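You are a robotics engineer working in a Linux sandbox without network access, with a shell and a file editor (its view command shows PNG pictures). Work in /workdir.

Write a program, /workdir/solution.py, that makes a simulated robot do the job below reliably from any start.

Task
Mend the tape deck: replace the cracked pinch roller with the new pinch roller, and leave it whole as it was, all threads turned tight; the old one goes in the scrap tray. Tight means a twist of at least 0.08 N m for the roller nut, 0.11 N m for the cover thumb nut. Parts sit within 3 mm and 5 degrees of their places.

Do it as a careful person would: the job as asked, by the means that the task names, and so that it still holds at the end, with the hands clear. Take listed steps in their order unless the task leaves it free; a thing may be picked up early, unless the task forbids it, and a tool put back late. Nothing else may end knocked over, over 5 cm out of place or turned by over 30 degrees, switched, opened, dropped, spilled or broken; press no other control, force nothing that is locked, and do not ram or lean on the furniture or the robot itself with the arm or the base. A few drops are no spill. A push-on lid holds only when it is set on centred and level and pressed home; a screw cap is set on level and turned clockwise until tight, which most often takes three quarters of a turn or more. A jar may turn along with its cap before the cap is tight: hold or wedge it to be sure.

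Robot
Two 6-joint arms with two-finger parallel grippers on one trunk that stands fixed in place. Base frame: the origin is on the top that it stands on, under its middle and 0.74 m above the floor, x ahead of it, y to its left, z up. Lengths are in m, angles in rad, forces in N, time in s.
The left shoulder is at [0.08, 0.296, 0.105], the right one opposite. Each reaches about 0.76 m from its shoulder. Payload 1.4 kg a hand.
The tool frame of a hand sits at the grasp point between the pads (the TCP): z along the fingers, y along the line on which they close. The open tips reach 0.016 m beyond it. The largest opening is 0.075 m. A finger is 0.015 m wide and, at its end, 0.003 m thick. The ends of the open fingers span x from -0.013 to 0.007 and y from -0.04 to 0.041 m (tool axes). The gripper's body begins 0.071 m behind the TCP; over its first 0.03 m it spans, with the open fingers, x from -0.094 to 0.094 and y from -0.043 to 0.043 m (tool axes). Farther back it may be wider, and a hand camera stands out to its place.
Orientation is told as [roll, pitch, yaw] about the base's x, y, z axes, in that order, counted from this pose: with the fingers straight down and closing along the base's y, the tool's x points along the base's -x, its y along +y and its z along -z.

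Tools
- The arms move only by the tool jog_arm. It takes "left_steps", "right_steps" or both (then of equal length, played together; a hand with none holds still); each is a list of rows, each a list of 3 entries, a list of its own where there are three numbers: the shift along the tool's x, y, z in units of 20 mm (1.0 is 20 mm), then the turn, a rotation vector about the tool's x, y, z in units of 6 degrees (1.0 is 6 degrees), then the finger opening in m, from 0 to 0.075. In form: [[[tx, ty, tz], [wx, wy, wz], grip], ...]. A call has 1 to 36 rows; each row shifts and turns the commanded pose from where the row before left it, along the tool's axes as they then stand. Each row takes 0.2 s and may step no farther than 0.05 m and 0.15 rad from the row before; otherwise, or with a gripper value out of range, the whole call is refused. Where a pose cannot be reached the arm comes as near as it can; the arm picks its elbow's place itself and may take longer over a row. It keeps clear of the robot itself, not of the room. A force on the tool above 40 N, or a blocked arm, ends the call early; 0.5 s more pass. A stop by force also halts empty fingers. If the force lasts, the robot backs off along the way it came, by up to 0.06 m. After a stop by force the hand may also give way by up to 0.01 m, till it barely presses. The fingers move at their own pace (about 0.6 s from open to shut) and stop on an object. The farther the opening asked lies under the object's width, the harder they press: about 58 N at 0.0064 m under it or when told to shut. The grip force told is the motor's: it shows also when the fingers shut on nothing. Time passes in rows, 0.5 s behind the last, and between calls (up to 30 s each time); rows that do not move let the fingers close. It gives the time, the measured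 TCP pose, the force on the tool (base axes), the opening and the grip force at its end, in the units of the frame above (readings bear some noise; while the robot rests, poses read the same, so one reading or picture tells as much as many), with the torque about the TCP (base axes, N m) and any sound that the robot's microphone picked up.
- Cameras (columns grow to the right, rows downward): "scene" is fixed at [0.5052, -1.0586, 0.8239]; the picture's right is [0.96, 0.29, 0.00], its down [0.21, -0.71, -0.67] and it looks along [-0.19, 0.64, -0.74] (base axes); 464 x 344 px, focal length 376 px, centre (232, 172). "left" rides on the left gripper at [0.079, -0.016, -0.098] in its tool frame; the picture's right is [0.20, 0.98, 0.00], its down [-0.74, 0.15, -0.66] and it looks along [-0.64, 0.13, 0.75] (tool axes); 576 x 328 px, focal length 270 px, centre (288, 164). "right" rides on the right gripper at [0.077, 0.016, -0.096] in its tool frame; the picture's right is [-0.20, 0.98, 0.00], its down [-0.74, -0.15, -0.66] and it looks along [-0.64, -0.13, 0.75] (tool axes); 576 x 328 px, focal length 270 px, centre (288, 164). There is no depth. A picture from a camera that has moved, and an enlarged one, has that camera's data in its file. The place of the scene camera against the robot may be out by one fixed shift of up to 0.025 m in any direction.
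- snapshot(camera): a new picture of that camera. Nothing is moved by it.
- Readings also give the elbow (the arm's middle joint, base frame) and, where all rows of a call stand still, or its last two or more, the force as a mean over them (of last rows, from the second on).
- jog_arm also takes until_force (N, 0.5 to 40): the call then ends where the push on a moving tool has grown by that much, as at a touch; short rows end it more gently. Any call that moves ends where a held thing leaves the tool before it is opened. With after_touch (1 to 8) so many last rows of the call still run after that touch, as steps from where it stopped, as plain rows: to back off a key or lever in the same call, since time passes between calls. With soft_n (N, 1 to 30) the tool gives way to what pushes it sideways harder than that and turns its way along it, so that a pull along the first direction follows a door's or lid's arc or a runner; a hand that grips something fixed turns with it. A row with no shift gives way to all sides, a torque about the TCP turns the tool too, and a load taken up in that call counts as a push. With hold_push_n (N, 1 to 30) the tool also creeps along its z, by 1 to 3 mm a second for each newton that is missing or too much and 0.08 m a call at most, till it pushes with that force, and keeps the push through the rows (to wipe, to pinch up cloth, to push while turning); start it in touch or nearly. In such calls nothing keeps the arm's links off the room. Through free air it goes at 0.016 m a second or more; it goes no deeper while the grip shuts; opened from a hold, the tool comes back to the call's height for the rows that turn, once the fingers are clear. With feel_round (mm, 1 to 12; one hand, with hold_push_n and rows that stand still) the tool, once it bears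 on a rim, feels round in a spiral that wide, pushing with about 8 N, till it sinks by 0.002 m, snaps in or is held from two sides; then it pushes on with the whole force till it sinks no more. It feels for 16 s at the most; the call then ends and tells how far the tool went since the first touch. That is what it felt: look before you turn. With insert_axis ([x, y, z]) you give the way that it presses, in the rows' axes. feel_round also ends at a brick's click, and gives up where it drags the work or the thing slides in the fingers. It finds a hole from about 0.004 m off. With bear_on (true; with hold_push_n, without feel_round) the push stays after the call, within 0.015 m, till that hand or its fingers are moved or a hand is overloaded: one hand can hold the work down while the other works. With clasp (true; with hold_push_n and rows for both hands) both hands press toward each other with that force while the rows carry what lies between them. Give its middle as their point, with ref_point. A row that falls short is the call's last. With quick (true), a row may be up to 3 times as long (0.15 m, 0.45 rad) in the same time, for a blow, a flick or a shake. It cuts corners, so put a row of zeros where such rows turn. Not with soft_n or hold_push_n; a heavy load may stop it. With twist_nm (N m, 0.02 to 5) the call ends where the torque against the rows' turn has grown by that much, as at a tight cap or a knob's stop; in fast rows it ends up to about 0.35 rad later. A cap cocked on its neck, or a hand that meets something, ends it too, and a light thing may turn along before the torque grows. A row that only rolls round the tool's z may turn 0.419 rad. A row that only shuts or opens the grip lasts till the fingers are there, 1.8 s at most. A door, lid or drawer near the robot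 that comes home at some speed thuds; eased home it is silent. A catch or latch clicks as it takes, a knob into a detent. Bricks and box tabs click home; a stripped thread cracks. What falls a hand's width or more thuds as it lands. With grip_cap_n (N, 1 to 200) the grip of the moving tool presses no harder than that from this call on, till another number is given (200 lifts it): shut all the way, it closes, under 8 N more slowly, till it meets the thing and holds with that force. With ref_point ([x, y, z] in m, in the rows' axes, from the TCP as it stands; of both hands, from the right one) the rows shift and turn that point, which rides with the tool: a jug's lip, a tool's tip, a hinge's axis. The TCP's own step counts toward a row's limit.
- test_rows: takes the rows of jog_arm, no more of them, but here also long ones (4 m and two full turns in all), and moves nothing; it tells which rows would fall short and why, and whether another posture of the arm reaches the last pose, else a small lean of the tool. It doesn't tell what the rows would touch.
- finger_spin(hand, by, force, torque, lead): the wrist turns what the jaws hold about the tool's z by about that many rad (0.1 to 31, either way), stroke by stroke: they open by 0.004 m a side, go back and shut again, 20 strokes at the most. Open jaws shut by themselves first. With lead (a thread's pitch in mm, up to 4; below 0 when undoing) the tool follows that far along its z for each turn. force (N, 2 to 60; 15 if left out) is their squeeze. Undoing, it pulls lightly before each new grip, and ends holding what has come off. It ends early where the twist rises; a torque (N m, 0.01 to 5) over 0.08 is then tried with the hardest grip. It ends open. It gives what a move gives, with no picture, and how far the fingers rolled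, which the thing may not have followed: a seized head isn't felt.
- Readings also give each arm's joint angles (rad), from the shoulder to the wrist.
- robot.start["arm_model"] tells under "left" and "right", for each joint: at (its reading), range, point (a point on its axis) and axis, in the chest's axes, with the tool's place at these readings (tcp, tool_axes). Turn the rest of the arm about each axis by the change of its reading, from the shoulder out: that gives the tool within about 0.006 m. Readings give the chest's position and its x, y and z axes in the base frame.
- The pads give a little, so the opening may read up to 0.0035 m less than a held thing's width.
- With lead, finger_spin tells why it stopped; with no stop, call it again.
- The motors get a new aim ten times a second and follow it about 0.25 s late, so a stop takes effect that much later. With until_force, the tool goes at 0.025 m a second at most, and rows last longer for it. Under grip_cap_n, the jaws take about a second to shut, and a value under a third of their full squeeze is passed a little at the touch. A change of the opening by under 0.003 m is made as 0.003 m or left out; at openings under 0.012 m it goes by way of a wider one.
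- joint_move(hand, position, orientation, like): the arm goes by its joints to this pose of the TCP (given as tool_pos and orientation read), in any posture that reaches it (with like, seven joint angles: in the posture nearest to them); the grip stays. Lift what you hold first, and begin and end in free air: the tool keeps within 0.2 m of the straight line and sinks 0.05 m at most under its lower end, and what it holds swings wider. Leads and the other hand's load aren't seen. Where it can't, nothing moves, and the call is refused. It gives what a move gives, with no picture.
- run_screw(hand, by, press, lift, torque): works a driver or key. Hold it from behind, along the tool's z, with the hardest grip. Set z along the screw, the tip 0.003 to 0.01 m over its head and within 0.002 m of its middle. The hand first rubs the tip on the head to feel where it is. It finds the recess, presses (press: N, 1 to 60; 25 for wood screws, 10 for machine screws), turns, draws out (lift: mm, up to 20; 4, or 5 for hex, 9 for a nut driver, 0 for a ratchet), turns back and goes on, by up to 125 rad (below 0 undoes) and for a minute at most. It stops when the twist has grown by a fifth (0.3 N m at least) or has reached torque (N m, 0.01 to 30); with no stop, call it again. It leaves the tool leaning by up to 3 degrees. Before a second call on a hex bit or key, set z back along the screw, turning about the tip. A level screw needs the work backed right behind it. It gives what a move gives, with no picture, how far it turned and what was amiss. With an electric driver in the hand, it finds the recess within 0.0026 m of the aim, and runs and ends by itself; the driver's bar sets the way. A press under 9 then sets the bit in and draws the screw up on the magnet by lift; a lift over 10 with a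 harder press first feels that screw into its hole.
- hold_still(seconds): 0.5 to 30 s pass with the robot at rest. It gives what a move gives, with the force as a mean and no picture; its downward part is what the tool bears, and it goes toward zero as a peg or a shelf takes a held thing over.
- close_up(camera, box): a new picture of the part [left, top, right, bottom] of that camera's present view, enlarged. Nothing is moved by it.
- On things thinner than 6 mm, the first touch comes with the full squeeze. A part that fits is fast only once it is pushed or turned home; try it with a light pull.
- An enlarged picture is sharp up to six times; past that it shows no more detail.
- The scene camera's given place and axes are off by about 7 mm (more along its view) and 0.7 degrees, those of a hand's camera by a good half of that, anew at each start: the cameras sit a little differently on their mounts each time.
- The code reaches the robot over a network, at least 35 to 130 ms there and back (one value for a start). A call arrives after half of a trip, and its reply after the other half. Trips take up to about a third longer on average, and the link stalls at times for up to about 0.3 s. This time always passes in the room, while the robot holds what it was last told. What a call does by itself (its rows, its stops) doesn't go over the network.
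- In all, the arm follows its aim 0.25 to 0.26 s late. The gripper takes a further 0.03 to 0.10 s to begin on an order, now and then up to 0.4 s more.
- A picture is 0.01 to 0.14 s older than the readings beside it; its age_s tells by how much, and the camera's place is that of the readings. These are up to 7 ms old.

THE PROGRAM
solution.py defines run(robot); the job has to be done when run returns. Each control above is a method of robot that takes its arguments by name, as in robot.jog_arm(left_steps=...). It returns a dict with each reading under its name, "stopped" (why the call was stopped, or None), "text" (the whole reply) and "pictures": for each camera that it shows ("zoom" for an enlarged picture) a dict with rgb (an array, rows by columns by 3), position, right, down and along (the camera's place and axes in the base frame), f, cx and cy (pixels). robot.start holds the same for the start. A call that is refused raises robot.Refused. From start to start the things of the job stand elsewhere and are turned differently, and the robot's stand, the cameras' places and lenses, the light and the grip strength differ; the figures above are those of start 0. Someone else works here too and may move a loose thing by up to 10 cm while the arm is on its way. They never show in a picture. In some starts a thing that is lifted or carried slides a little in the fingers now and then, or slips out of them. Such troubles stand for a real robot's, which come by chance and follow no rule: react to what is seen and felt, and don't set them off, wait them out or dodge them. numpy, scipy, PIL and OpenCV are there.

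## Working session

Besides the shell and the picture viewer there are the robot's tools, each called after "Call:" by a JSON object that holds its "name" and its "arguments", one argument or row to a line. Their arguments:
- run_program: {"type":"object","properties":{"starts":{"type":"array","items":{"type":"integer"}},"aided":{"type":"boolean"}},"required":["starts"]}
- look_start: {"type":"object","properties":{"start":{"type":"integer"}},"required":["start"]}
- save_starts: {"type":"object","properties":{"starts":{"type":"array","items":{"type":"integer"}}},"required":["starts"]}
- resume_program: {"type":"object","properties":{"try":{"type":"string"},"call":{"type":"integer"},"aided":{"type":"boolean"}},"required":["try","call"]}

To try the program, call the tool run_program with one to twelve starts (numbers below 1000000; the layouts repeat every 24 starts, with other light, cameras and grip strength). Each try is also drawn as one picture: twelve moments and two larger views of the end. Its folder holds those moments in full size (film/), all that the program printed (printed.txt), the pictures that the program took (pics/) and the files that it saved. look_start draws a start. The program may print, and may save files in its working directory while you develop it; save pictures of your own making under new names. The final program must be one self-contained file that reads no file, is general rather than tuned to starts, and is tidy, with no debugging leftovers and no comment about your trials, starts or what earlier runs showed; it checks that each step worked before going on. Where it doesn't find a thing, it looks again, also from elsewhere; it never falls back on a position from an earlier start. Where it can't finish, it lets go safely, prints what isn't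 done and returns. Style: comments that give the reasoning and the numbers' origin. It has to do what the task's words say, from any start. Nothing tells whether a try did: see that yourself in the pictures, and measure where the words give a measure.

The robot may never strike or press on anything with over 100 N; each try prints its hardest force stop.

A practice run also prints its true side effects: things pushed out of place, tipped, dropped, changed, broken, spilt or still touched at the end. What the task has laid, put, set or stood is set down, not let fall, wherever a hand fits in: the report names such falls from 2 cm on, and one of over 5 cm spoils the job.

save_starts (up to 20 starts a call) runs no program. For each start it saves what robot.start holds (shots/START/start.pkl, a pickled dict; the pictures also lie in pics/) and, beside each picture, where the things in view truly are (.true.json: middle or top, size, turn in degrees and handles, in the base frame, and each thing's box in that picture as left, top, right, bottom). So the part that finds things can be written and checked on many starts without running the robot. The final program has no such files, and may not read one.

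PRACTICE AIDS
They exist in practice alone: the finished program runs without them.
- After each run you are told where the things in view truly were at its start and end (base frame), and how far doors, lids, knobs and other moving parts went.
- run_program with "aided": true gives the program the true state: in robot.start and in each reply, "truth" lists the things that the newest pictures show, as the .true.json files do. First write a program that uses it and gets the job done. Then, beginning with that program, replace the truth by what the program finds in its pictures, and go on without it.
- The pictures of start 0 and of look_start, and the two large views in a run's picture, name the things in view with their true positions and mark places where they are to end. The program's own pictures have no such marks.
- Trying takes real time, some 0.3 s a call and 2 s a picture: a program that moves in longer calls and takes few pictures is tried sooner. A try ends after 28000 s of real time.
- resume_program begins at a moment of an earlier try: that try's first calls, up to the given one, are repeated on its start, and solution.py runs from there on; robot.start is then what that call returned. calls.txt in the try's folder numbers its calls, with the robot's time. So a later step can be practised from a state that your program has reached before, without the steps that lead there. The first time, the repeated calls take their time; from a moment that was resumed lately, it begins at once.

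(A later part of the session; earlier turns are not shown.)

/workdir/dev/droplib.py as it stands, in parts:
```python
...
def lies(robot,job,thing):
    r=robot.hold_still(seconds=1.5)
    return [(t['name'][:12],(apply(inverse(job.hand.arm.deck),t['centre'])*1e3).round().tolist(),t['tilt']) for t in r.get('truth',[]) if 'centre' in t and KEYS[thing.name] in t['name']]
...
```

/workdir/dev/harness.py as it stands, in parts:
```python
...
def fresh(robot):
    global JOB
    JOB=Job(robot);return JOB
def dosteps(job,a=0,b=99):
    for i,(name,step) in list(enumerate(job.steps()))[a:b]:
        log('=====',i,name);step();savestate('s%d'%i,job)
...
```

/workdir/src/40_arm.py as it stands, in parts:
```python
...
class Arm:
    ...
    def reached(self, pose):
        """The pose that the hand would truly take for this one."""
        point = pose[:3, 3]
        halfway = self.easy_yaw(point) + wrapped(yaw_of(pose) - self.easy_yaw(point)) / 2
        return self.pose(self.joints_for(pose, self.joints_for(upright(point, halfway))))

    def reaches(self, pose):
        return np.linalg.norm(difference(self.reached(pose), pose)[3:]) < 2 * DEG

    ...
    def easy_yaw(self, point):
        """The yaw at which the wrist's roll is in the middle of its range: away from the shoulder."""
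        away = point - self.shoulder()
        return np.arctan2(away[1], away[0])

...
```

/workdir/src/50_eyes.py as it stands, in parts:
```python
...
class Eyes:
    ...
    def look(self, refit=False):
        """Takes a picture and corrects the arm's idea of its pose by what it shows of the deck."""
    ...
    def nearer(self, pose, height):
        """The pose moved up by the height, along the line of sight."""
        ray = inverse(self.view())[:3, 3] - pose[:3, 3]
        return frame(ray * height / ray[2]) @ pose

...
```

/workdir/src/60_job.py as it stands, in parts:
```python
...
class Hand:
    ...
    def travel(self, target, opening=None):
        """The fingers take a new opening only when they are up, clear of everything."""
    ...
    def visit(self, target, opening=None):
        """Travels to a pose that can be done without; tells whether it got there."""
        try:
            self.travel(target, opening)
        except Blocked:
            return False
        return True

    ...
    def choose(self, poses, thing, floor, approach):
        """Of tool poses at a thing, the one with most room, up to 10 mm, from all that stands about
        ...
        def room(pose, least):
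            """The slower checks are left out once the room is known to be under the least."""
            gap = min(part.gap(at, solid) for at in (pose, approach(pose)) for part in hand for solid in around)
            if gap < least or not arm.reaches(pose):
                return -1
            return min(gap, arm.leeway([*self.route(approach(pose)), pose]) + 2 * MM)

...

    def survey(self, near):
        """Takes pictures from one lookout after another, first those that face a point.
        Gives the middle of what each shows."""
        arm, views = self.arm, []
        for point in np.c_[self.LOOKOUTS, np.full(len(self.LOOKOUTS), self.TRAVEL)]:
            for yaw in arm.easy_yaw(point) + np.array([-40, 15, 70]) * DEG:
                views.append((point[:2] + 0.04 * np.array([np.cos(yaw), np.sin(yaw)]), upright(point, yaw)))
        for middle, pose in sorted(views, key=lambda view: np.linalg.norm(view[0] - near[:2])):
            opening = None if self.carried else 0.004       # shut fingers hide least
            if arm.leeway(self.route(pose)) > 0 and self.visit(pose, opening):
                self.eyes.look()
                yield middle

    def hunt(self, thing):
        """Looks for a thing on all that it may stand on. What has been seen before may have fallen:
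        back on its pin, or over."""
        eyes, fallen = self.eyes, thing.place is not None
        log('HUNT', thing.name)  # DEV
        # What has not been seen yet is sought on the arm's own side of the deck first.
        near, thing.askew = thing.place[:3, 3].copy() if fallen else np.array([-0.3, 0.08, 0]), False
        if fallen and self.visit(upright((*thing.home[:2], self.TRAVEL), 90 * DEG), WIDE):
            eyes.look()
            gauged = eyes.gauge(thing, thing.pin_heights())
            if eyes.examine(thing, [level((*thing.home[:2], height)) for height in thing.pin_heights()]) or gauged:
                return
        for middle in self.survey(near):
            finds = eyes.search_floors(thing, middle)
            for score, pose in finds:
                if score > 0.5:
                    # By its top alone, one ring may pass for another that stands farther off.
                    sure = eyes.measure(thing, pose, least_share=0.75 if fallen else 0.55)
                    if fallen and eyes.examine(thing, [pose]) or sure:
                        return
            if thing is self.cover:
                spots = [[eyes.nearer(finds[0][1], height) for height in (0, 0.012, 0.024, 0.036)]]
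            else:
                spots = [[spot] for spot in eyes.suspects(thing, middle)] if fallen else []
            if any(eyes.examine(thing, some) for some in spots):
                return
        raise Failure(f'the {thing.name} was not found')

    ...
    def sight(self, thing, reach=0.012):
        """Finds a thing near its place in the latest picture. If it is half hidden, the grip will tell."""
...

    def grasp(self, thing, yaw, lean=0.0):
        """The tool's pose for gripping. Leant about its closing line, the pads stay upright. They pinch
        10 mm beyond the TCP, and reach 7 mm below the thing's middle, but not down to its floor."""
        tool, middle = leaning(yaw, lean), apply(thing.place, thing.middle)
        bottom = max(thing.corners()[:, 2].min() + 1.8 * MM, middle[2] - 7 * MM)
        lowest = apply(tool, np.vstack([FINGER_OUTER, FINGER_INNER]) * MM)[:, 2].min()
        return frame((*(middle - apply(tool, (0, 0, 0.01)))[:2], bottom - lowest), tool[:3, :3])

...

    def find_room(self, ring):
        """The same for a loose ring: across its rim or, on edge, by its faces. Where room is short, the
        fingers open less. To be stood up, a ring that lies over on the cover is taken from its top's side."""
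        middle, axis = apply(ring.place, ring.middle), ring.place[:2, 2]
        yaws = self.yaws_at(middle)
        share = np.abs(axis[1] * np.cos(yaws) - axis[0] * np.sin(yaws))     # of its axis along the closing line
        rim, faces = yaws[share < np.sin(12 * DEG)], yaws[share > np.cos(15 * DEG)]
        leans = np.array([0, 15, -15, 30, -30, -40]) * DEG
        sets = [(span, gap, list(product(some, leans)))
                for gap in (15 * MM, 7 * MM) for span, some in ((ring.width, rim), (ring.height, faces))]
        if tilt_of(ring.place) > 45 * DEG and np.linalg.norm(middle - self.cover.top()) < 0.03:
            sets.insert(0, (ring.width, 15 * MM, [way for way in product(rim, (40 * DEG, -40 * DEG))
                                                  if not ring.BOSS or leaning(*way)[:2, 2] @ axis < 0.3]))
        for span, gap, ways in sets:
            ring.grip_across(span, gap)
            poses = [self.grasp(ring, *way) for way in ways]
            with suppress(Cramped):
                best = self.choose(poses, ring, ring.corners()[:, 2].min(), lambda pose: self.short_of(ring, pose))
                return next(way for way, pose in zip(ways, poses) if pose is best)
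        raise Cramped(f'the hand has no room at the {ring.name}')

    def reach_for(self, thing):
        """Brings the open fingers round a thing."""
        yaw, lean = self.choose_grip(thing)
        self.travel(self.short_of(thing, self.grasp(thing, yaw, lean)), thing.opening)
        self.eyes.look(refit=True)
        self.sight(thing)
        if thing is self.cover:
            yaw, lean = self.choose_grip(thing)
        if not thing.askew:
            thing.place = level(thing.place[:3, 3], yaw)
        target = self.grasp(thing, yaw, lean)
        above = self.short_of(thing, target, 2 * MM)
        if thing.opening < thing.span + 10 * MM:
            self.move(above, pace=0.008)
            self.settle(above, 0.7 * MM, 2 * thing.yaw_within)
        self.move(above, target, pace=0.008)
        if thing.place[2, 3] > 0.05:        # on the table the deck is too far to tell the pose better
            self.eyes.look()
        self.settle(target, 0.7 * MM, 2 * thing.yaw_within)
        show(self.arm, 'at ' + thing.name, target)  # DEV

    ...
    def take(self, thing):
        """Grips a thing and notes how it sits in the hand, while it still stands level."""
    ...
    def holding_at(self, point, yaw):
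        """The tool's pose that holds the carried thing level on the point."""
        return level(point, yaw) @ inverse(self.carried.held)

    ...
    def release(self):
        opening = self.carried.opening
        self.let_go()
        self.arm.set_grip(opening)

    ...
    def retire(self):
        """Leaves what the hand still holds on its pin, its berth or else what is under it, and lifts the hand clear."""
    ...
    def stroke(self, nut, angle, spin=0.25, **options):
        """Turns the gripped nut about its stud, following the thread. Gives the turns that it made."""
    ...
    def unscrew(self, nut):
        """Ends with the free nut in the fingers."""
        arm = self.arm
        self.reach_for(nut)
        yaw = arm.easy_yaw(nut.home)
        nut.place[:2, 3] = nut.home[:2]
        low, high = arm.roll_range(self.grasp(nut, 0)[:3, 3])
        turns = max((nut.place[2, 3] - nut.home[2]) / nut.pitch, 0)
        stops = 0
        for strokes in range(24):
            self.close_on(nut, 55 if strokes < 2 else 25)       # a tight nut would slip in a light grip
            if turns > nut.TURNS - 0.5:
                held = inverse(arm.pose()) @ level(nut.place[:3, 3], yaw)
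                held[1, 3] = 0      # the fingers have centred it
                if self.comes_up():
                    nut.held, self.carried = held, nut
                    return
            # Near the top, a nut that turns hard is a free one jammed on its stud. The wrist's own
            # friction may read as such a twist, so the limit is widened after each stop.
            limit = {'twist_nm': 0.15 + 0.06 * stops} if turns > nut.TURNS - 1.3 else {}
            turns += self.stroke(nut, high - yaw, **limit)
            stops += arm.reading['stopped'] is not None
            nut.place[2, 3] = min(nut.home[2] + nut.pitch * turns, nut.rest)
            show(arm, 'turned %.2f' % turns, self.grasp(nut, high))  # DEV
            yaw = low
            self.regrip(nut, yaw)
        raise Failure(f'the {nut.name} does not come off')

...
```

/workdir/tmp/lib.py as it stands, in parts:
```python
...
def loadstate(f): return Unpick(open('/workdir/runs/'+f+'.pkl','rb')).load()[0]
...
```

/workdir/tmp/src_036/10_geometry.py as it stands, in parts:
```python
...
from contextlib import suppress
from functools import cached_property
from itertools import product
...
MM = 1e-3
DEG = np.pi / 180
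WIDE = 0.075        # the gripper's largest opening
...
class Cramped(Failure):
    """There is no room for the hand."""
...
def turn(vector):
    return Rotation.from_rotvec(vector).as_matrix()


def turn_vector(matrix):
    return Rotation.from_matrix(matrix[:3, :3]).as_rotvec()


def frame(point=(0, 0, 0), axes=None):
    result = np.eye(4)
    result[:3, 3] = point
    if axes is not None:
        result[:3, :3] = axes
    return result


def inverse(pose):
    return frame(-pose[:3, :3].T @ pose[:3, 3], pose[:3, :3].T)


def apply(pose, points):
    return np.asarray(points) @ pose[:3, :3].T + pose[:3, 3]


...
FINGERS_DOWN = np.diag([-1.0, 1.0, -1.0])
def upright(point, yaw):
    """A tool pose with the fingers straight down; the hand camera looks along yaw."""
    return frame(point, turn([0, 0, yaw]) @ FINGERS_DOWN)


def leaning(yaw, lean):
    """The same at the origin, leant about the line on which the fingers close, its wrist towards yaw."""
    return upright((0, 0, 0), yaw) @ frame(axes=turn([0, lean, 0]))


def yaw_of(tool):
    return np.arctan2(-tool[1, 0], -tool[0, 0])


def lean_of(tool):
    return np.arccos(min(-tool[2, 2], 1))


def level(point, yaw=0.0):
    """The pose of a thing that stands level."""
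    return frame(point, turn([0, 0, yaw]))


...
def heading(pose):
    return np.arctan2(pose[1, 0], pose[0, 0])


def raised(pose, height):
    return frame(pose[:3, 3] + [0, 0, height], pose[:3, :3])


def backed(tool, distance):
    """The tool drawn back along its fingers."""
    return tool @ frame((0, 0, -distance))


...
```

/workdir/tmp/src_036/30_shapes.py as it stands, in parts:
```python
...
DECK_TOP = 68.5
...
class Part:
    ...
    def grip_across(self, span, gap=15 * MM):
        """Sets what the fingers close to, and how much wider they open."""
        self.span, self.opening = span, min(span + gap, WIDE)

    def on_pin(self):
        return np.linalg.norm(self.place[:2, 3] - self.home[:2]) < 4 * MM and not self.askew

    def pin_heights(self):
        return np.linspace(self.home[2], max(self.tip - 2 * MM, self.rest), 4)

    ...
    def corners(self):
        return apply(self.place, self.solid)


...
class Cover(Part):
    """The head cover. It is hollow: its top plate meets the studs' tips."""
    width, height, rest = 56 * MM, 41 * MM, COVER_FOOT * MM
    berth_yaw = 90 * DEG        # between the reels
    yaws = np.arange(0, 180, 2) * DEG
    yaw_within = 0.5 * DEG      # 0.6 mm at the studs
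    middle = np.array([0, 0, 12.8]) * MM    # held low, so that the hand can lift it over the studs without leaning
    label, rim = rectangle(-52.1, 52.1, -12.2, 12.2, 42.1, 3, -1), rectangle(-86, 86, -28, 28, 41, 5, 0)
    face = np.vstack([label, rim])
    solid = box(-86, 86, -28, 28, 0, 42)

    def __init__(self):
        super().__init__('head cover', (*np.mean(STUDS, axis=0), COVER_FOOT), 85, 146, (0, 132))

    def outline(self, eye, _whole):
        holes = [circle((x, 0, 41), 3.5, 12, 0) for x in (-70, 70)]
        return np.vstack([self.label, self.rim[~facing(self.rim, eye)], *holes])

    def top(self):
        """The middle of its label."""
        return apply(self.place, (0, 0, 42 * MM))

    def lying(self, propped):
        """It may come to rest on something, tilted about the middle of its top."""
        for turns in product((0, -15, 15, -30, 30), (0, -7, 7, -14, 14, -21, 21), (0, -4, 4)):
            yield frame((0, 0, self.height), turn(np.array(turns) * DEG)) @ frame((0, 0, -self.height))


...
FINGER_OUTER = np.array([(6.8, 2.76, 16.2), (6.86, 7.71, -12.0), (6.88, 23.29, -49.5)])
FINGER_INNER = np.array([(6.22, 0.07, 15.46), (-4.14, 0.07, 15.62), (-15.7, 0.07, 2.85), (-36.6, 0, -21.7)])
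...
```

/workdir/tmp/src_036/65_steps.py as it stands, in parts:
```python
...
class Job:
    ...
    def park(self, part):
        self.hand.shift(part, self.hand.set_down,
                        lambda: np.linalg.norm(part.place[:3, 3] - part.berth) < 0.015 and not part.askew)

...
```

```bash
cd /workdir && cp -r src tmp/src_037 && python3 - <<'E'
import re
p='src/60_job.py';s=open(p).read()
def rep(a,b):
    global s
    assert s.count(a)==1,(s.count(a),a)
    s=s.replace(a,b)
rep('''    def survey(self, near):
''','''    def survey(self, near, height=TRAVEL):
''')
rep("np.full(len(self.LOOKOUTS), self.TRAVEL)","np.full(len(self.LOOKOUTS), height)")
rep('''        if fallen and self.visit(upright((*thing.home[:2], self.TRAVEL), 90 * DEG), WIDE):
''','''        height = self.TRAVEL + 0.015 * (thing is self.cover)        # lodged on the heads, it stands 0.14 m high
        if fallen and self.visit(upright((*thing.home[:2], height), 90 * DEG), WIDE):
''')
rep('''[level((*thing.home[:2], height)) for height in thing.pin_heights()]''','''[level((*thing.home[:2], z)) for z in thing.pin_heights()]''')
rep("for middle in self.survey(near):","for middle in self.survey(near, height):")
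rep("[[eyes.nearer(finds[0][1], height) for height in (0, 0.012, 0.024, 0.036)]]","[[eyes.nearer(finds[0][1], rise) for rise in (0, 0.012, 0.024, 0.036)]]")
a=s.index("    def grasp(self, thing, yaw, lean=0.0):");b=s.index("    def find_room(self, ring):")
s=s[:a]+'''    def grasp(self, ring, yaw, lean=0.0):
        """The tool's pose for gripping a ring. Leant about its closing line, the pads stay upright. They pinch
        10 mm beyond the TCP, and reach 7 mm below the ring's middle, but not down to its floor."""
        tool, middle = leaning(yaw, lean), apply(ring.place, ring.middle)
        bottom = max(ring.corners()[:, 2].min() + 1.8 * MM, middle[2] - 7 * MM)
        lowest = apply(tool, np.vstack([FINGER_OUTER, FINGER_INNER]) * MM)[:, 2].min()
        return frame((*(middle - apply(tool, (0, 0, 0.01)))[:2], bottom - lowest), tool[:3, :3])

    def short_of(self, thing, grasp, room=0.018):
        """The hand drawn back from a grasp past the thing's top; 18 mm past it, the fingers do not hide it."""
        depth = thing.height if thing is self.cover else min(np.ptp(thing.corners()[:, 2]), thing.width)
        return backed(grasp, depth + room)

    def choose_grip(self, thing):
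        """A function that gives the tool's pose for gripping a thing, wherever that is seen by then."""
        thing.grip_across(thing.width)
        if thing is self.cover:
            grip = self.cover_grip()
            return lambda: thing.place @ grip
        if not thing.on_pin():
            return partial(self.grasp, thing, *self.find_room(thing))
        # Below the roller nut, the capstan and the heads leave room for the fingers on one line only.
        return partial(self.grasp, thing, self.arm.easy_yaw(thing.home) if isinstance(thing, Nut) else 90 * DEG)

    def cover_grip(self):
        """The tool's pose in the cover's frame. It is held low, so that the hand can lift it over the studs
        without leaning. After a fall it is taken higher up, as near to square and to its middle as there is room."""
        cover = self.cover
        if not cover.askew:
            return upright((0, 0, 22 * MM), 0)
        tilt = turn_vector(inverse(cover.place) @ level((0, 0, 0), heading(cover.place)))
        for share, shift in product((0, 0.4, 0.8), (0, 15 * MM, 30 * MM)):
            poses = [cover.place @ frame((side * shift, 0, 32 * MM), turn(share * tilt) @ FINGERS_DOWN) for side in (-1, 1)]
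            with suppress(Cramped):
                return inverse(cover.place) @ self.choose(poses, cover, DECK_TOP * MM, partial(self.short_of, cover))
        raise Cramped('the hand has no room at the cover')

'''+s[b:]
rep('''        """The same for a loose ring: across''','''        """The yaw and the lean for a loose ring: across''')
rep('''ring.corners()[:, 2].min(), lambda pose: self.short_of(ring, pose))''','''ring.corners()[:, 2].min(), partial(self.short_of, ring))''')
rep('''        yaw, lean = self.choose_grip(thing)
        self.travel(self.short_of(thing, self.grasp(thing, yaw, lean)), thing.opening)
        self.eyes.look(refit=True)
        self.sight(thing)
        if thing is self.cover:
            yaw, lean = self.choose_grip(thing)
        if not thing.askew:
            thing.place = level(thing.place[:3, 3], yaw)
        target = self.grasp(thing, yaw, lean)
''','''        grasp = self.choose_grip(thing)
        self.travel(self.short_of(thing, grasp()), thing.opening)
        self.eyes.look(refit=True)
        self.sight(thing)
        if not thing.askew:
            thing.place = level(thing.place[:3, 3], yaw_of(grasp()))
        target = grasp()
''')
rep('''            turns += self.stroke(nut, high - yaw, **limit)
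''','''            # It comes free after 6.1 turns; spun on much farther, it may climb off its stud.
            angle = min(high - yaw, 2 * np.pi * max(nut.TURNS + 0.3 - turns, 0.3))
            turns += self.stroke(nut, angle, **limit)
''')
open(p,'w').write(s)
p='src/30_shapes.py';s=open(p).read()
rep("    middle = np.array([0, 0, 12.8]) * MM    # held low, so that the hand can lift it over the studs without leaning\n","    middle = np.array([0, 0, height / 2])\n")
open(p,'w').write(s)
p='src/10_geometry.py';s=open(p).read()
rep("from functools import cached_property","from functools import cached_property, partial")
open(p,'w').write(s)
E
grep -n "grasp(" src/*.py | cut -c1-140; cat tmp/t50.py | head -30; cat tmp/t34.py | head -40
```

```text
src/60_job.py:226:    def grasp(self, ring, yaw, lean=0.0):
src/60_job.py:278:            poses = [self.grasp(ring, *way) for way in ways]
src/60_job.py:287:        self.travel(self.short_of(thing, grasp()), thing.opening)
src/60_job.py:291:            thing.place = level(thing.place[:3, 3], yaw_of(grasp()))
src/60_job.py:292:        target = grasp()
src/60_job.py:568:        now, lift, target = self.roll(nut, arm.pose()), nut.height + 2 * MM, self.grasp(nut, yaw)
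src/60_job.py:569:        over = [raised(self.grasp(nut, now + turned), lift) for turned in (0, 0, *ramp(yaw - now, 0.42), yaw - now)]
src/60_job.py:592:        low, high = arm.roll_range(self.grasp(nut, 0)[:3, 3])
src/60_job.py:611:            show(arm, 'turned %.2f' % turns, self.grasp(nut, high))  # DEV
src/60_job.py:620:        low, high = arm.roll_range(self.grasp(nut, 0)[:3, 3])
src/60_job.py:630:            show(arm, 'turned %.2f' % turns, self.grasp(nut, yaw_of(arm.pose())))  # DEV
import sys,glob,pickle,numpy as np
exec(''.join(open(f).read() for f in sorted(glob.glob('src/[0-6]*.py'))))
def log(*a): pass
np.set_printoptions(precision=1,suppress=True,linewidth=200)
for d,calls,thing,h in (('036_start114',(612,615),Nut('t',(11.0,2.7),13,(0,0,110),123,(66,64),0.8,0.11),(-.4,.1,18.9)),('036_start111',(551,558,561,609),Cover(),(-.3,.1,22.5))):
    L=pickle.load(open('runs/'+d+'/log.pkl','rb'));thing.held=frame(np.array(h)*MM,FINGERS_DOWN)
    for c in calls:
        n,k,r=L[c];e=Eyes.__new__(Eyes);e.tool_view=r['state'][1];e.cover=thing if isinstance(thing,Cover) else None
        class A: opening=r['state'][2]
        e.arm=A;p=Picture(list(r['pictures'].values())[0]);e.enlarge=lambda *a:p
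        print(d,c,e.measure_held(thing),thing.held[:3,3]/MM,round(lean_of(inverse(thing.held))/DEG,1))
exec(open('/workdir/tmp/lib.py').read())
def renew(job):
    """bring a pickled job of run 027 up to the present classes"""
    class R: pass
    for a,cls,args in (('cover',Cover,()),('left_nut',Nut,('left thumb nut', (11.0, 2.7), 13, (*STUDS[0], 110), 123, (-66, 64), 0.8)),('right_nut',Nut,('right thumb nut', (11.0, 2.7), 13, (*STUDS[1], 110), 123, (66, 64), 0.8)),
      ('roller_nut',Nut,('roller nut', (11.5, 3.3), 11.3, (*SPINDLE, 93.7), 102, (118, -14), 1.0)),('spacer',Ring,('spacer', (10.5, 3.4), 6.8, (*SPINDLE, 86.6), 102, (120, 72))),
      ('old_roller',Ring,('cracked roller', (16, 8.1), 13, (*SPINDLE, 73.5), 102, (-125, -10))),('new_roller',Ring,('new roller', (16, 8.1, 3.3), 13, (*SPINDLE, 73.5), 102, (-125, -10)))):
        t=getattr(job,a);pl,h=t.place,t.held;t.__dict__.update(cls(*args).__dict__);t.place,t.held=pl,h
    e=job.hand.eyes;e.cover,e.rings=e.things[0],e.things[1:]
    return job
if __name__=='__main__':
  CASES=[(75,1,'left_nut',[82,86,93,97,101,108],(-78,-16),[111]),(76,4,'roller_nut',[239],(19.8,-3.9),[93.7,96,98,100]),(87,4,'roller_nut',[263,270,274],(-13,-14),[68.5]),(72,11,'left_nut',[85,722,729,735,746,755,776],(-59,65),[68.5]),
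   (72,1,'left_nut',[21],(-69.7,0),[110,114,117,121]),(72,5,'roller_nut',[251,255,259,275,281],(55,-9),[68.5]),(72,8,'roller_nut',[573,578,584],(50,32),[68.5]),(72,8,'roller_nut',[594,604,610],(118,-15),[68.5]),(80,5,'spacer',[253],(20,-4),[86.6,91,95,100]),(72,11,'left_nut',[739],(38,27),[110]),(80,5,'spacer',[272],(184,31),[0])]
  keep=[]
  def log(*a):
    if 'EXAM' in a[0]: keep.append(a)
  for st,step,key,idx,where,hs in CASES:
    job=renew(loadstate(f'027_start{st}/s{step}'));ring=getattr(job,key);E=job.hand.eyes;L=load(f'027_start{st}')
    for i in idx:
        while L[i][0]!='close_up': i+=1
        (view,p,tv,op),=views(L,[i]);t0=time.time();E.view=lambda:view;E.enlarge=lambda *a:p;job.hand.arm.opening=op;keep.clear()
        ok=E.examine(ring,[level(np.r_[where,h]*MM) for h in hs])
        print(st,key,i,'%.1fs'%(time.time()-t0),ok,*(keep[0][2:] if keep else ()))
  CASES=[(80,5,'spacer',[252,256,259,262,265,268,271,274],(-3,-30)),(76,4,'roller_nut',[245],(16,-5))]
  def log(*a): print(*a)
  for st,step,key,idx,where in CASES:
    job=renew(loadstate(f'027_start{st}/s{step}'));ring=getattr(job,key);E=job.hand.eyes;L=load(f'027_start{st}')
    for i in idx:
        while L[i][0]!='snapshot': i+=1
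        (view,p,tv,op),=views(L,[i]);view=tv@inverse(L[i+1][2]['state'][0]) if L[i+1][0]=='close_up' else view
        E.view=lambda:view;E.picture=p;job.hand.arm.opening=op;P=inverse(view)@tv;t0=time.time()
        print(st,i,where,end='');E.suspects(ring,P[:2,3]-0.04*P[:2,0]);print('    %.1fs'%(time.time()-t0))
```

```bash
cd /workdir && cat tmp/lib.py | head -30; cat > tmp/t51.py <<'E'
exec(open('/workdir/tmp/lib.py').read())
job=loadstate('037_start100/s10');H=job.hand;arm=H.arm;C=job.cover
C.middle=Cover.middle
arm.leeway=lambda poses:.008
def log(*a): print(*a,end=' ')
for pos,yaw in (((0,68),43),((0,20),10),((0,110),80)):
  for roll in (-40,-30,-20,-10,10,20,30,40):
    for pitch in (-12,12):
        C.place=level(np.r_[pos,0]*MM,yaw*DEG)@frame(axes=turn([0,pitch*DEG,0])@turn([roll*DEG,0,0]));C.askew=True
        C.place=raised(C.place,DECK_TOP*MM-C.corners()[:,2].min())
        t=C.place@upright((0,0,.032),0)
        print(pos,yaw,roll,pitch,'reach',arm.reaches(t),arm.reaches(H.short_of(C,t)),end=' ')
        try: g=H.cover_grip();print(g[:3,3]*1e3,round(lean_of(g)/DEG))
        except Cramped: print('CRAMPED')
E
python3 tmp/t51.py
```

```text
import glob,pickle,sys,time,os
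for f in sorted(glob.glob('/workdir/src/[0-6]*.py')): exec(compile(open(f).read(),f,'exec'))
np.set_printoptions(precision=2, suppress=True, linewidth=200)
def log(*a): print(*a)
def show(*a): pass
class Unpick(pickle.Unpickler):
    def persistent_load(s,p): return None if p=='robot' else globals()[p]
def loadstate(f): return Unpick(open('/workdir/runs/'+f+'.pkl','rb')).load()[0]
def load(run): return pickle.load(open(f'/workdir/runs/{run}/log.pkl','rb'))
def views(L,idx):
    out=[]
    for i in idx:
        n,k,r=L[i];P,tv,op=r['state'];out.append((tv@inverse(P),Picture(list(r['pictures'].values())[0]),tv,op))
    return out
def multi(x0,make,pics,reaches=(10,6,4,3),least=6):
    x=np.array(x0,float)
    for reach in reaches:
        obs=[]
        for view,p,tv,op in pics:
            s=make(x,inverse(view)[:3,3]);ok=p.shows(view,s[:,:3],p.mask(tv,hand_solids(op)))
            if ok.sum()<3:continue
            px,nr=p.normals(view,s);o,c=p.edges(px,nr,s[:,9],reach);ok&=c>least
            obs.append((view,p,ok,(px+o[:,None]*nr)[ok],nr[ok],inverse(view)[:3,3]))
        f=lambda x:np.concatenate([((p.project(v,make(x,e)[ok,:3])-g)*n).sum(1) for v,p,ok,g,n,e in obs])
        r=least_squares(f,x,loss='cauchy',f_scale=reach/4);x=r.x
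    return x,round(np.median(np.abs(r.fun)),2),len(r.fun)
def overlay(pics,shapes,name,cols=3,fx=1.0):
    ims=[]
    for view,p,tv,op in pics:
        im=cv2.resize((255*(p.rgb[...,::-1]/255)**.6).astype(np.uint8),None,fx=fx,fy=fx,interpolation=cv2.INTER_CUBIC)
(0, 68) 43 -40 -12 reach True False chose room 10 lean 41 roll 1 [ 0.  0. 32.] 0
(0, 68) 43 -40 12 reach False False chose room 10 lean 25 roll 2 [ 0. -0. 32.] 17
(0, 68) 43 -30 -12 reach True True chose room 10 lean 32 roll 2 [ 0.  0. 32.] 0
(0, 68) 43 -30 12 reach False False chose room 10 lean 19 roll 3 [ 0.  0. 32.] 13
(0, 68) 43 -20 -12 reach True True chose room 10 lean 23 roll 3 [ 0. -0. 32.] 0
(0, 68) 43 -20 12 reach False False chose room 10 lean 14 roll 4 [ 0.  0. 32.] 9
(0, 68) 43 -10 -12 reach True True chose room 10 lean 16 roll 4 [ 0. -0. 32.] 0
(0, 68) 43 -10 12 reach True False chose room 10 lean 16 roll 4 [-0. -0. 32.] 0
(0, 68) 43 10 -12 reach True True chose room 10 lean 16 roll 7 [ 0.  0. 32.] 0
(0, 68) 43 10 12 reach False False chose room 10 lean 9 roll 6 [ 0.  0. 32.] 6
(0, 68) 43 20 -12 reach True True chose room 10 lean 23 roll 8 [ 0.  0. 32.] 0
(0, 68) 43 20 12 reach False False chose room 10 lean 14 roll 7 [ 0.  0. 32.] 9
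(0, 68) 43 30 -12 reach True False chose room 10 lean 32 roll 9 [ 0. -0. 32.] 0
(0, 68) 43 30 12 reach False False chose room 7 lean 19 roll 8 [-15.   0.  32.] 13
(0, 68) 43 40 -12 reach True False chose room 2 lean 41 roll 10 [ 0.  0. 32.] 0
(0, 68) 43 40 12 reach False False chose room 10 lean 8 roll 9 [ 0.  0. 32.] 33
(0, 20) 10 -40 -12 reach False False chose room 10 lean 25 roll -25 [ 0.  0. 32.] 17
(0, 20) 10 -40 12 reach False False chose room 10 lean 8 roll -22 [ 0. -0. 32.] 33
(0, 20) 10 -30 -12 reach True False chose room 10 lean 32 roll -23 [ 0.  0. 32.] 0
(0, 20) 10 -30 12 reach False False chose room 10 lean 6 roll -22 [ 0.  0. 32.] 26
(0, 20) 10 -20 -12 reach True False chose room 10 lean 23 roll -22 [ 0.  0. 32.] 0
(0, 20) 10 -20 12 reach False False chose room 10 lean 14 roll -21 [ 0.  0. 32.] 9
(0, 20) 10 -10 -12 reach True True chose room 7 lean 16 roll -21 [ 0. -0. 32.] 0
(0, 20) 10 -10 12 reach False False chose room 4 lean 9 roll -20 [-0. -0. 32.] 6
(0, 20) 10 10 -12 reach True True chose room 1 lean 16 roll -19 [ 0.  0. 32.] 0
(0, 20) 10 10 12 reach True False chose room 0 lean 16 roll -18 [-0.  0. 32.] 0
(0, 20) 10 20 -12 reach True True chose room 2 lean 23 roll -17 [ 0.  0. 32.] 0
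(0, 20) 10 20 12 reach True False chose room 2 lean 23 roll -17 [ 0.  0. 32.] 0
(0, 20) 10 30 -12 reach True True chose room 3 lean 32 roll -16 [-0. -0. 32.] 0
(0, 20) 10 30 12 reach True False chose room 2 lean 32 roll -16 [ 0.  0. 32.] 0
(0, 20) 10 40 -12 reach True True chose room 2 lean 41 roll -15 [ 0.  0. 32.] 0
(0, 20) 10 40 12 reach True False chose room 1 lean 41 roll -15 [ 0.  0. 32.] 0
(0, 110) 80 -40 -12 reach True True chose room 10 lean 41 roll 34 [ 0.  0. 32.] 0
(0, 110) 80 -40 12 reach True True chose room 10 lean 41 roll 33 [ 0.  0. 32.] 0
(0, 110) 80 -30 -12 reach True True chose room 10 lean 32 roll 34 [ 0.  0. 32.] 0
(0, 110) 80 -30 12 reach True True chose room 10 lean 32 roll 33 [ 0.  0. 32.] 0
(0, 110) 80 -20 -12 reach True True chose room 10 lean 23 roll 35 [ 0. -0. 32.] 0
(0, 110) 80 -20 12 reach True False chose room 10 lean 23 roll 34 [ 0. -0. 32.] 0
(0, 110) 80 -10 -12 reach True True chose room 10 lean 16 roll 36 [ 0.  0. 32.] 0
(0, 110) 80 -10 12 reach True False chose room 10 lean 16 roll 35 [ 0. -0. 32.] 0
(0, 110) 80 10 -12 reach True True chose room 10 lean 16 roll 38 [ 0.  0. 32.] 0
(0, 110) 80 10 12 reach False False chose room 10 lean 9 roll 38 [-15.   0.  32.] 6
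(0, 110) 80 20 -12 reach True False chose room 10 lean 23 roll 38 [ 0.  0. 32.] 0
(0, 110) 80 20 12 reach False False chose room 10 lean 5 roll 37 [-0.  0. 32.] 19
(0, 110) 80 30 -12 reach False False chose room 10 lean 19 roll 40 [ 0.  0. 32.] 13
(0, 110) 80 30 12 reach False False chose room 10 lean 6 roll 37 [ 0.  0. 32.] 26
(0, 110) 80 40 -12 reach False False chose room 10 lean 8 roll 40 [ 0. -0. 32.] 33
(0, 110) 80 40 12 reach False False chose room 10 lean 8 roll 38 [ 0.  0. 32.] 33
```

```bash
cd /workdir && python3 - <<'E'
p='src/60_job.py';s=open(p).read()
a=s.index("    def cover_grip(self):");b=s.index("    def find_room(self, ring):")
s=s[:a]+'''    def cover_grip(self):
        """The tool's pose in the cover's frame. It is held low, so that the hand can lift it over the studs
        without leaning. After a fall it is taken higher up, where there is room, and as square as the wrist can."""
        cover = self.cover
        if not cover.askew:
            return upright((0, 0, 22 * MM), 0)
        cover.opening = WIDE
        poses = [self.arm.reached(cover.place @ upright((x * MM, 0, 32 * MM), 0)) for x in (0, -10, 10, -20, 20)]
        pose = self.choose(poses, cover, cover.corners()[:, 2].min(), partial(self.short_of, cover))
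        return inverse(cover.place) @ pose

'''+s[b:]
open(p,'w').write(s)
E
python3 tmp/t51.py | awk '{print $1,$2,$3,$4,$5,$11,$13,$16,$17,$18,$19,$20,$21}' | paste - - | head -30
cat > dev/e24.py <<'E'
# scripted drops of the cover along its carrying path
def main(robot):
    job=fresh(robot);rng=np.random.default_rng(int(robot.start['pictures']['scene']['rgb'].astype(int).sum()))
    H=job.hand;C=job.cover
    try:
        dosteps(job,0,5)
        for k in range(4):
            t=robot.t;s=rng.uniform(0.05,1)
            H.take(C)
            H.travel(H.holding_at((*(C.berth[:2]*(1-s)+rng.normal(0,.003,2)),.148),90*DEG*(1-s)))
            H.release()
            L=lies(robot,job,C);log('DROP s %.2f'%s,'LIES',L)
            if L and L[0][2]>50: log('FLIPPED');break
            try:
                H.hunt(C);job.park(C)
                log('RECOVERED %.0fs'%(robot.t-t),lies(robot,job,C))
            except Failure:
                log('FAILED',traceback.format_exc()[-500:],lies(robot,job,C));break
    finally: H.retire()
E
dev/build.sh dev/droplib.py dev/e24.py
```

```text
(0, 68) 43 -40 -12 10 41 [20. 0. 32.] 0  	(0, 68) 43 -40 12 10 38 [-20. 0.01 31.95] 7  
(0, 68) 43 -30 -12 10 32 [20. 0. 32.] 0  	(0, 68) 43 -30 12 10 30 [19.99 0. 31.97] 5  
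(0, 68) 43 -20 -12 10 23 [20. -0. 32.] 0  	(0, 68) 43 -20 12 10 21 [19.99 0. 31.97] 4  
(0, 68) 43 -10 -12 10 16 [20. 0. 32.] 0  	(0, 68) 43 -10 12 10 13 [19.99 0. 31.98] 3  
(0, 68) 43 10 -12 10 16 [20. -0. 32.] 0  	(0, 68) 43 10 12 10 12 [19.99 -0. 31.97] 5  
(0, 68) 43 20 -12 10 23 [20. 0. 32.] 0  	(0, 68) 43 20 12 10 19 [19.99 -0. 31.95] 7  
(0, 68) 43 30 -12 10 32 [20. -0. 32.] 0  	(0, 68) 43 30 12 10 27 [ 9.99 -0.01 31.93] 10 
(0, 68) 43 40 -12 -0 41 [20. -0. 32.] 0  	(0, 68) 43 40 12 3 35 [-10. -0.02 31.91] 13  
(0, 20) 10 -40 -12 10 39 [-20. 0.01 31.96] 5  	(0, 20) 10 -40 12 10 29 [-19.97 0.04 31.86] 20  
(0, 20) 10 -30 -12 10 32 [20. -0. 32.] 0  	(0, 20) 10 -30 12 10 22 [-19.99 0.02 31.89] 14  
(0, 20) 10 -20 -12 10 23 [20. 0. 32.] 0  	(0, 20) 10 -20 12 10 17 [-20. 0.01 31.94] 8  
(0, 20) 10 -10 -12 10 16 [20. 0. 32.] 0  	(0, 20) 10 -10 12 10 13 [-20. 0. 31.98] 3  
(0, 20) 10 10 -12 10 16 [-20. 0. 32.] 0  	(0, 20) 10 10 12 10 16 [-20. -0. 32.] 0  
(0, 20) 10 20 -12 10 23 [-20. -0. 32.] 0  	(0, 20) 10 20 12 10 23 [-20. 0. 32.] 0  
(0, 20) 10 30 -12 10 32 [-20. -0. 32.] 0  	(0, 20) 10 30 12 10 32 [-20. -0. 32.] 0  
(0, 20) 10 40 -12 10 41 [-20. -0. 32.] 0  	(0, 20) 10 40 12 10 41 [-20. -0. 32.] 0  
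(0, 110) 80 -40 -12 10 41 [20. 0. 32.] 0  	(0, 110) 80 -40 12 10 41 [20. 0. 32.] 0  
(0, 110) 80 -30 -12 10 32 [20. 0. 32.] 0  	(0, 110) 80 -30 12 10 32 [20. 0. 32.] 0  
(0, 110) 80 -20 -12 10 23 [20. 0. 32.] 0  	(0, 110) 80 -20 12 10 23 [20. 0. 32.] 0  
(0, 110) 80 -10 -12 10 16 [20. 0. 32.] 0  	(0, 110) 80 -10 12 10 16 [20. 0. 32.] 0  
(0, 110) 80 10 -12 10 16 [20. -0. 32.] 0  	(0, 110) 80 10 12 10 6 [19.99 0.01 31.94] 9  
(0, 110) 80 20 -12 10 23 [20. -0. 32.] 0  	(0, 110) 80 20 12 10 10 [-20. -0. 31.9] 15  
(0, 110) 80 30 -12 10 29 [-20.01 -0. 31.96] 7  	(0, 110) 80 30 12 10 15 [-20. -0.02 31.85] 22  
(0, 110) 80 40 -12 10 33 [-20.01 -0.02 31.9 ] 16 	(0, 110) 80 40 12 10 21 [-19.98 -0.05 31.81] 29  
built
```

```bash
cd /workdir && sed -i 's/for x in (0, -10, 10, -20, 20)\]/for x in (0, -12, 12)]/' src/60_job.py && dev/build.sh dev/droplib.py dev/e24.py
```

```text
built
```

Call:
{"name": "run_program", "arguments": {
  "starts": [0,1,2,3,4,5,6,7,8,9],
  "aided": true
}}

```text
start 0: the program ran to its end; ended at 674 s after 282 calls; force stops 0; side effects: none; picture: runs/038_start0/film.png
truly, at the start (base frame, m): new pinch roller middle [0.117, -0.137, 0.007], turned -136.0 degrees; head cover middle [0.298, -0.38, 0.089], turned -45.0 degrees; cover thumb nut middle [0.249, -0.331, 0.116], turned -45.0 degrees; cover thumb nut middle [0.348, -0.43, 0.116], turned -77.0 degrees; deck scrap top [0.442, -0.64, 0.004], turned -82.0 degrees; tape deck middle [0.361, -0.318, 0.062], turned -45.0 degrees; scrap tray middle [0.442, -0.64, 0.013], turned -82.0 degrees; leaflet middle [0.55, -0.099, 0.133], turned -43.0 degrees
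truly, at the end (base frame, m): new pinch roller middle [0.117, -0.137, 0.007], turned -136.0 degrees; nylon spacer middle [0.31, -0.397, 0.09], turned -45.0 degrees; head cover middle [0.353, -0.275, 0.097], turned -25.0 degrees; roller nut middle [0.31, -0.397, 0.099], turned -45.0 degrees; cover thumb nut middle [0.295, -0.288, 0.075], turned -142.0 degrees; cover thumb nut middle [0.389, -0.382, 0.075], turned 171.0 degrees; cracked pinch roller middle [0.31, -0.397, 0.08], turned -45.0 degrees; deck scrap top [0.442, -0.64, 0.004], turned -82.0 degrees; tape deck middle [0.361, -0.318, 0.062], turned -45.0 degrees; scrap tray middle [0.442, -0.64, 0.013], turned -82.0 degrees; leaflet middle [0.55, -0.099, 0.133], turned -43.0 degrees

start 1: the program ran to its end; ended at 382 s after 184 calls; force stops 0; side effects: none; picture: runs/038_start1/film.png
truly, at the start (base frame, m): new pinch roller middle [0.157, -0.18, 0.007], turned -26.0 degrees; head cover middle [0.298, -0.38, 0.09], turned -45.0 degrees; cover thumb nut middle [0.249, -0.331, 0.116], turned -45.0 degrees; cover thumb nut middle [0.348, -0.43, 0.116], turned -45.0 degrees; deck scrap top [0.493, -0.567, 0.004], turned -54.0 degrees; tape deck middle [0.361, -0.318, 0.062], turned -45.0 degrees; scrap tray middle [0.493, -0.567, 0.013], turned -54.0 degrees
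truly, at the end (base frame, m): nylon spacer middle [0.31, -0.397, 0.09], turned -45.0 degrees; head cover middle [0.362, -0.284, 0.098], turned -30.0 degrees; roller nut middle [0.31, -0.397, 0.099], turned -44.0 degrees; cover thumb nut middle [0.297, -0.287, 0.075], turned -145.0 degrees; cover thumb nut middle [0.388, -0.385, 0.075], turned -158.0 degrees; cracked pinch roller middle [0.31, -0.397, 0.08], turned -45.0 degrees; deck scrap top [0.493, -0.567, 0.004], turned -54.0 degrees; tape deck middle [0.361, -0.318, 0.062], turned -45.0 degrees; scrap tray middle [0.493, -0.567, 0.013], turned -54.0 degrees; leaflet middle [0.633, -0.158, 0.133], turned -51.0 degrees

start 2: the program ran to its end; ended at 807 s after 340 calls; force stops 0; side effects: none; picture: runs/038_start2/film.png
truly, at the start (base frame, m): new pinch roller middle [0.159, -0.162, 0.007], turned -79.0 degrees; head cover middle [0.298, -0.381, 0.09], turned -45.0 degrees; cover thumb nut middle [0.249, -0.331, 0.116], turned -45.0 degrees; cover thumb nut middle [0.348, -0.43, 0.117], turned -29.0 degrees; deck scrap top [0.488, -0.604, 0.004], turned -54.0 degrees; tape deck middle [0.361, -0.318, 0.062], turned -45.0 degrees; scrap tray middle [0.488, -0.604, 0.013], turned -54.0 degrees; leaflet middle [0.557, -0.086, 0.133], turned -52.0 degrees
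truly, at the end (base frame, m): new pinch roller middle [0.159, -0.162, 0.007], turned -79.0 degrees; nylon spacer middle [0.31, -0.397, 0.09], turned -45.0 degrees; head cover middle [0.391, -0.289, 0.089], turned 45.0 degrees; roller nut middle [0.31, -0.398, 0.099], turned -45.0 degrees; cover thumb nut middle [0.297, -0.288, 0.075], turned -146.0 degrees; cover thumb nut middle [0.39, -0.381, 0.075], turned -138.0 degrees; cracked pinch roller middle [0.31, -0.397, 0.08], turned -45.0 degrees; deck scrap top [0.488, -0.604, 0.004], turned -54.0 degrees; tape deck middle [0.361, -0.318, 0.062], turned -45.0 degrees; leaflet middle [0.557, -0.086, 0.133], turned -52.0 degrees; scrap tray middle [0.488, -0.604, 0.013], turned -54.0 degrees

start 3: the program ran to its end; ended at 642 s after 272 calls; force stops 0; side effects: none; picture: runs/038_start3/film.png
truly, at the start (base frame, m): new pinch roller middle [0.228, -0.086, 0.007], turned -89.0 degrees; head cover middle [0.297, -0.382, 0.09], turned -46.0 degrees; cover thumb nut middle [0.248, -0.332, 0.116], turned -46.0 degrees; cover thumb nut middle [0.346, -0.432, 0.117], turned 15.0 degrees; deck scrap top [0.586, -0.521, 0.004], turned -68.0 degrees; tape deck middle [0.36, -0.321, 0.062], turned -46.0 degrees; scrap tray middle [0.586, -0.521, 0.013], turned -68.0 degrees
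truly, at the end (base frame, m): nylon spacer middle [0.308, -0.399, 0.09], turned -46.0 degrees; head cover middle [0.344, -0.296, 0.105], turned 4.0 degrees; roller nut middle [0.308, -0.4, 0.099], turned -46.0 degrees; cover thumb nut middle [0.296, -0.291, 0.075], turned -143.0 degrees; cover thumb nut middle [0.388, -0.385, 0.075], turned -89.0 degrees; cracked pinch roller middle [0.308, -0.399, 0.08], turned -46.0 degrees; deck scrap top [0.586, -0.521, 0.004], turned -68.0 degrees; tape deck middle [0.36, -0.321, 0.062], turned -46.0 degrees; scrap tray middle [0.586, -0.521, 0.013], turned -68.0 degrees; leaflet middle [0.652, -0.186, 0.133], turned -40.0 degrees

start 4: the program ran to its end; ended at 364 s after 188 calls; force stops 0; side effects: none; picture: runs/038_start4/film.png
truly, at the start (base frame, m): new pinch roller middle [0.172, -0.109, 0.007], turned -103.0 degrees; head cover middle [0.297, -0.382, 0.09], turned -46.0 degrees; cover thumb nut middle [0.248, -0.332, 0.116], turned -46.0 degrees; cover thumb nut middle [0.346, -0.432, 0.117], turned 72.0 degrees; deck scrap top [0.571, -0.492, 0.004], turned -47.0 degrees; tape deck middle [0.36, -0.321, 0.062], turned -46.0 degrees; scrap tray middle [0.571, -0.492, 0.013], turned -47.0 degrees
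truly, at the end (base frame, m): new pinch roller middle [0.172, -0.109, 0.007], turned -103.0 degrees; nylon spacer middle [0.308, -0.399, 0.09], turned -46.0 degrees; head cover middle [0.328, -0.331, 0.102], turned -11.0 degrees; roller nut middle [0.308, -0.399, 0.099], turned -45.0 degrees; cover thumb nut middle [0.389, -0.385, 0.075], turned 136.0 degrees; cracked pinch roller middle [0.308, -0.399, 0.08], turned -46.0 degrees; deck scrap top [0.571, -0.492, 0.004], turned -47.0 degrees; tape deck middle [0.36, -0.321, 0.062], turned -46.0 degrees; leaflet middle [0.558, -0.144, 0.133], turned -45.0 degrees; scrap tray middle [0.571, -0.492, 0.013], turned -47.0 degrees

start 5: the program ran to its end; ended at 882 s after 382 calls; force stops 0; side effects: none; picture: runs/038_start5/film.png
truly, at the start (base frame, m): new pinch roller middle [0.121, -0.14, 0.007], turned 118.0 degrees; head cover middle [0.298, -0.381, 0.09], turned -45.0 degrees; cover thumb nut middle [0.249, -0.332, 0.116], turned -45.0 degrees; cover thumb nut middle [0.347, -0.431, 0.117], turned 17.0 degrees; deck scrap top [0.616, -0.512, 0.004], turned -69.0 degrees; tape deck middle [0.36, -0.319, 0.062], turned -45.0 degrees; leaflet middle [0.556, -0.095, 0.133], turned -43.0 degrees
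truly, at the end (base frame, m): new pinch roller middle [0.121, -0.14, 0.007], turned 118.0 degrees; nylon spacer middle [0.309, -0.398, 0.09], turned -45.0 degrees; head cover middle [0.394, -0.289, 0.089], turned 45.0 degrees; roller nut middle [0.309, -0.398, 0.099], turned -45.0 degrees; cover thumb nut middle [0.296, -0.291, 0.075], turned -148.0 degrees; cover thumb nut middle [0.391, -0.384, 0.075], turned -83.0 degrees; cracked pinch roller middle [0.309, -0.398, 0.08], turned -45.0 degrees; deck scrap top [0.616, -0.512, 0.004], turned -69.0 degrees; tape deck middle [0.36, -0.319, 0.062], turned -45.0 degrees; leaflet middle [0.556, -0.095, 0.133], turned -43.0 degrees; scrap tray middle [0.616, -0.512, 0.013], turned -69.0 degrees

start 6: the program ran to its end; ended at 768 s after 358 calls; force stops 0; side effects: none; picture: runs/038_start6/film.png
truly, at the start (base frame, m): head cover middle [0.298, -0.38, 0.09], turned -45.0 degrees; cover thumb nut middle [0.249, -0.331, 0.116], turned -45.0 degrees; cover thumb nut middle [0.348, -0.43, 0.116], turned -45.0 degrees; deck scrap top [0.511, -0.561, 0.004], turned -25.0 degrees; tape deck middle [0.361, -0.318, 0.062], turned -45.0 degrees; leaflet middle [0.514, -0.026, 0.133], turned -51.0 degrees; scrap tray middle [0.511, -0.561, 0.013], turned -25.0 degrees
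truly, at the end (base frame, m): new pinch roller middle [0.258, -0.114, 0.007], turned -122.0 degrees; head cover middle [0.394, -0.287, 0.089], turned 45.0 degrees; roller nut middle [0.31, -0.397, 0.099], turned -45.0 degrees; cover thumb nut middle [0.297, -0.289, 0.075], turned -149.0 degrees; cover thumb nut middle [0.388, -0.382, 0.075], turned -139.0 degrees; cracked pinch roller middle [0.31, -0.397, 0.08], turned -45.0 degrees; deck scrap top [0.511, -0.561, 0.004], turned -25.0 degrees; tape deck middle [0.361, -0.318, 0.062], turned -45.0 degrees; leaflet middle [0.514, -0.026, 0.133], turned -51.0 degrees; scrap tray middle [0.511, -0.561, 0.013], turned -25.0 degrees

start 7: the program ran to its end; ended at 547 s after 257 calls; force stops 0; side effects: none; picture: runs/038_start7/film.png
truly, at the start (base frame, m): new pinch roller middle [0.212, -0.037, 0.007], turned 164.0 degrees; head cover middle [0.298, -0.38, 0.09], turned -45.0 degrees; cover thumb nut middle [0.249, -0.331, 0.116], turned -45.0 degrees; cover thumb nut middle [0.348, -0.43, 0.116], turned -69.0 degrees; deck scrap top [0.633, -0.484, 0.004], turned -83.0 degrees; tape deck middle [0.361, -0.318, 0.062], turned -45.0 degrees
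truly, at the end (base frame, m): nylon spacer middle [0.31, -0.397, 0.09], turned -45.0 degrees; head cover middle [0.361, -0.276, 0.097], turned -28.0 degrees; roller nut middle [0.31, -0.397, 0.099], turned -45.0 degrees; cover thumb nut middle [0.296, -0.288, 0.075], turned 153.0 degrees; cover thumb nut middle [0.389, -0.382, 0.075], turned -163.0 degrees; cracked pinch roller middle [0.31, -0.397, 0.08], turned -45.0 degrees; deck scrap top [0.633, -0.484, 0.004], turned -83.0 degrees; tape deck middle [0.361, -0.318, 0.062], turned -45.0 degrees; leaflet middle [0.595, -0.113, 0.133], turned -37.0 degrees; scrap tray middle [0.633, -0.484, 0.013], turned -83.0 degrees

start 8: the program ran to its end; ended at 578 s after 267 calls; force stops 0; side effects: none; picture: runs/038_start8/film.png
truly, at the start (base frame, m): new pinch roller middle [0.129, -0.156, 0.007], turned -18.0 degrees; head cover middle [0.298, -0.38, 0.089], turned -45.0 degrees; cover thumb nut middle [0.249, -0.331, 0.116], turned -45.0 degrees; cover thumb nut middle [0.348, -0.43, 0.116], turned -75.0 degrees; deck scrap top [0.465, -0.633, 0.004], turned -22.0 degrees; tape deck middle [0.361, -0.318, 0.062], turned -45.0 degrees; scrap tray middle [0.465, -0.633, 0.013], turned -22.0 degrees
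truly, at the end (base frame, m): new pinch roller middle [0.129, -0.156, 0.007], turned -18.0 degrees; nylon spacer middle [0.31, -0.397, 0.09], turned -45.0 degrees; head cover middle [0.329, -0.332, 0.103], turned -15.0 degrees; roller nut middle [0.31, -0.397, 0.099], turned -45.0 degrees; cover thumb nut middle [0.39, -0.379, 0.075], turned -174.0 degrees; cracked pinch roller middle [0.31, -0.397, 0.08], turned -45.0 degrees; deck scrap top [0.465, -0.633, 0.004], turned -22.0 degrees; tape deck middle [0.361, -0.318, 0.062], turned -45.0 degrees; leaflet middle [0.587, -0.147, 0.133], turned -40.0 degrees; scrap tray middle [0.465, -0.633, 0.013], turned -22.0 degrees

start 9: the program ran to its end; ended at 376 s after 185 calls; force stops 0; side effects: none; picture: runs/038_start9/film.png
truly, at the start (base frame, m): new pinch roller middle [0.243, -0.057, 0.007], turned 58.0 degrees; head cover middle [0.298, -0.381, 0.09], turned -45.0 degrees; cover thumb nut middle [0.249, -0.331, 0.116], turned -45.0 degrees; cover thumb nut middle [0.348, -0.43, 0.116], turned -45.0 degrees; deck scrap top [0.585, -0.599, 0.004], turned -35.0 degrees; tape deck middle [0.361, -0.319, 0.062], turned -45.0 degrees; scrap tray middle [0.585, -0.599, 0.013], turned -35.0 degrees
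truly, at the end (base frame, m): new pinch roller middle [0.243, -0.057, 0.007], turned 58.0 degrees; nylon spacer middle [0.309, -0.398, 0.09], turned -45.0 degrees; head cover middle [0.345, -0.269, 0.097], turned -13.0 degrees; roller nut middle [0.309, -0.398, 0.099], turned -45.0 degrees; cover thumb nut middle [0.388, -0.381, 0.075], turned -153.0 degrees; cracked pinch roller middle [0.309, -0.398, 0.08], turned -45.0 degrees; deck scrap top [0.585, -0.599, 0.004], turned -35.0 degrees; tape deck middle [0.361, -0.319, 0.062], turned -45.0 degrees; leaflet middle [0.657, -0.193, 0.133], turned -50.0 degrees; scrap tray middle [0.585, -0.599, 0.013], turned -35.0 degrees
```

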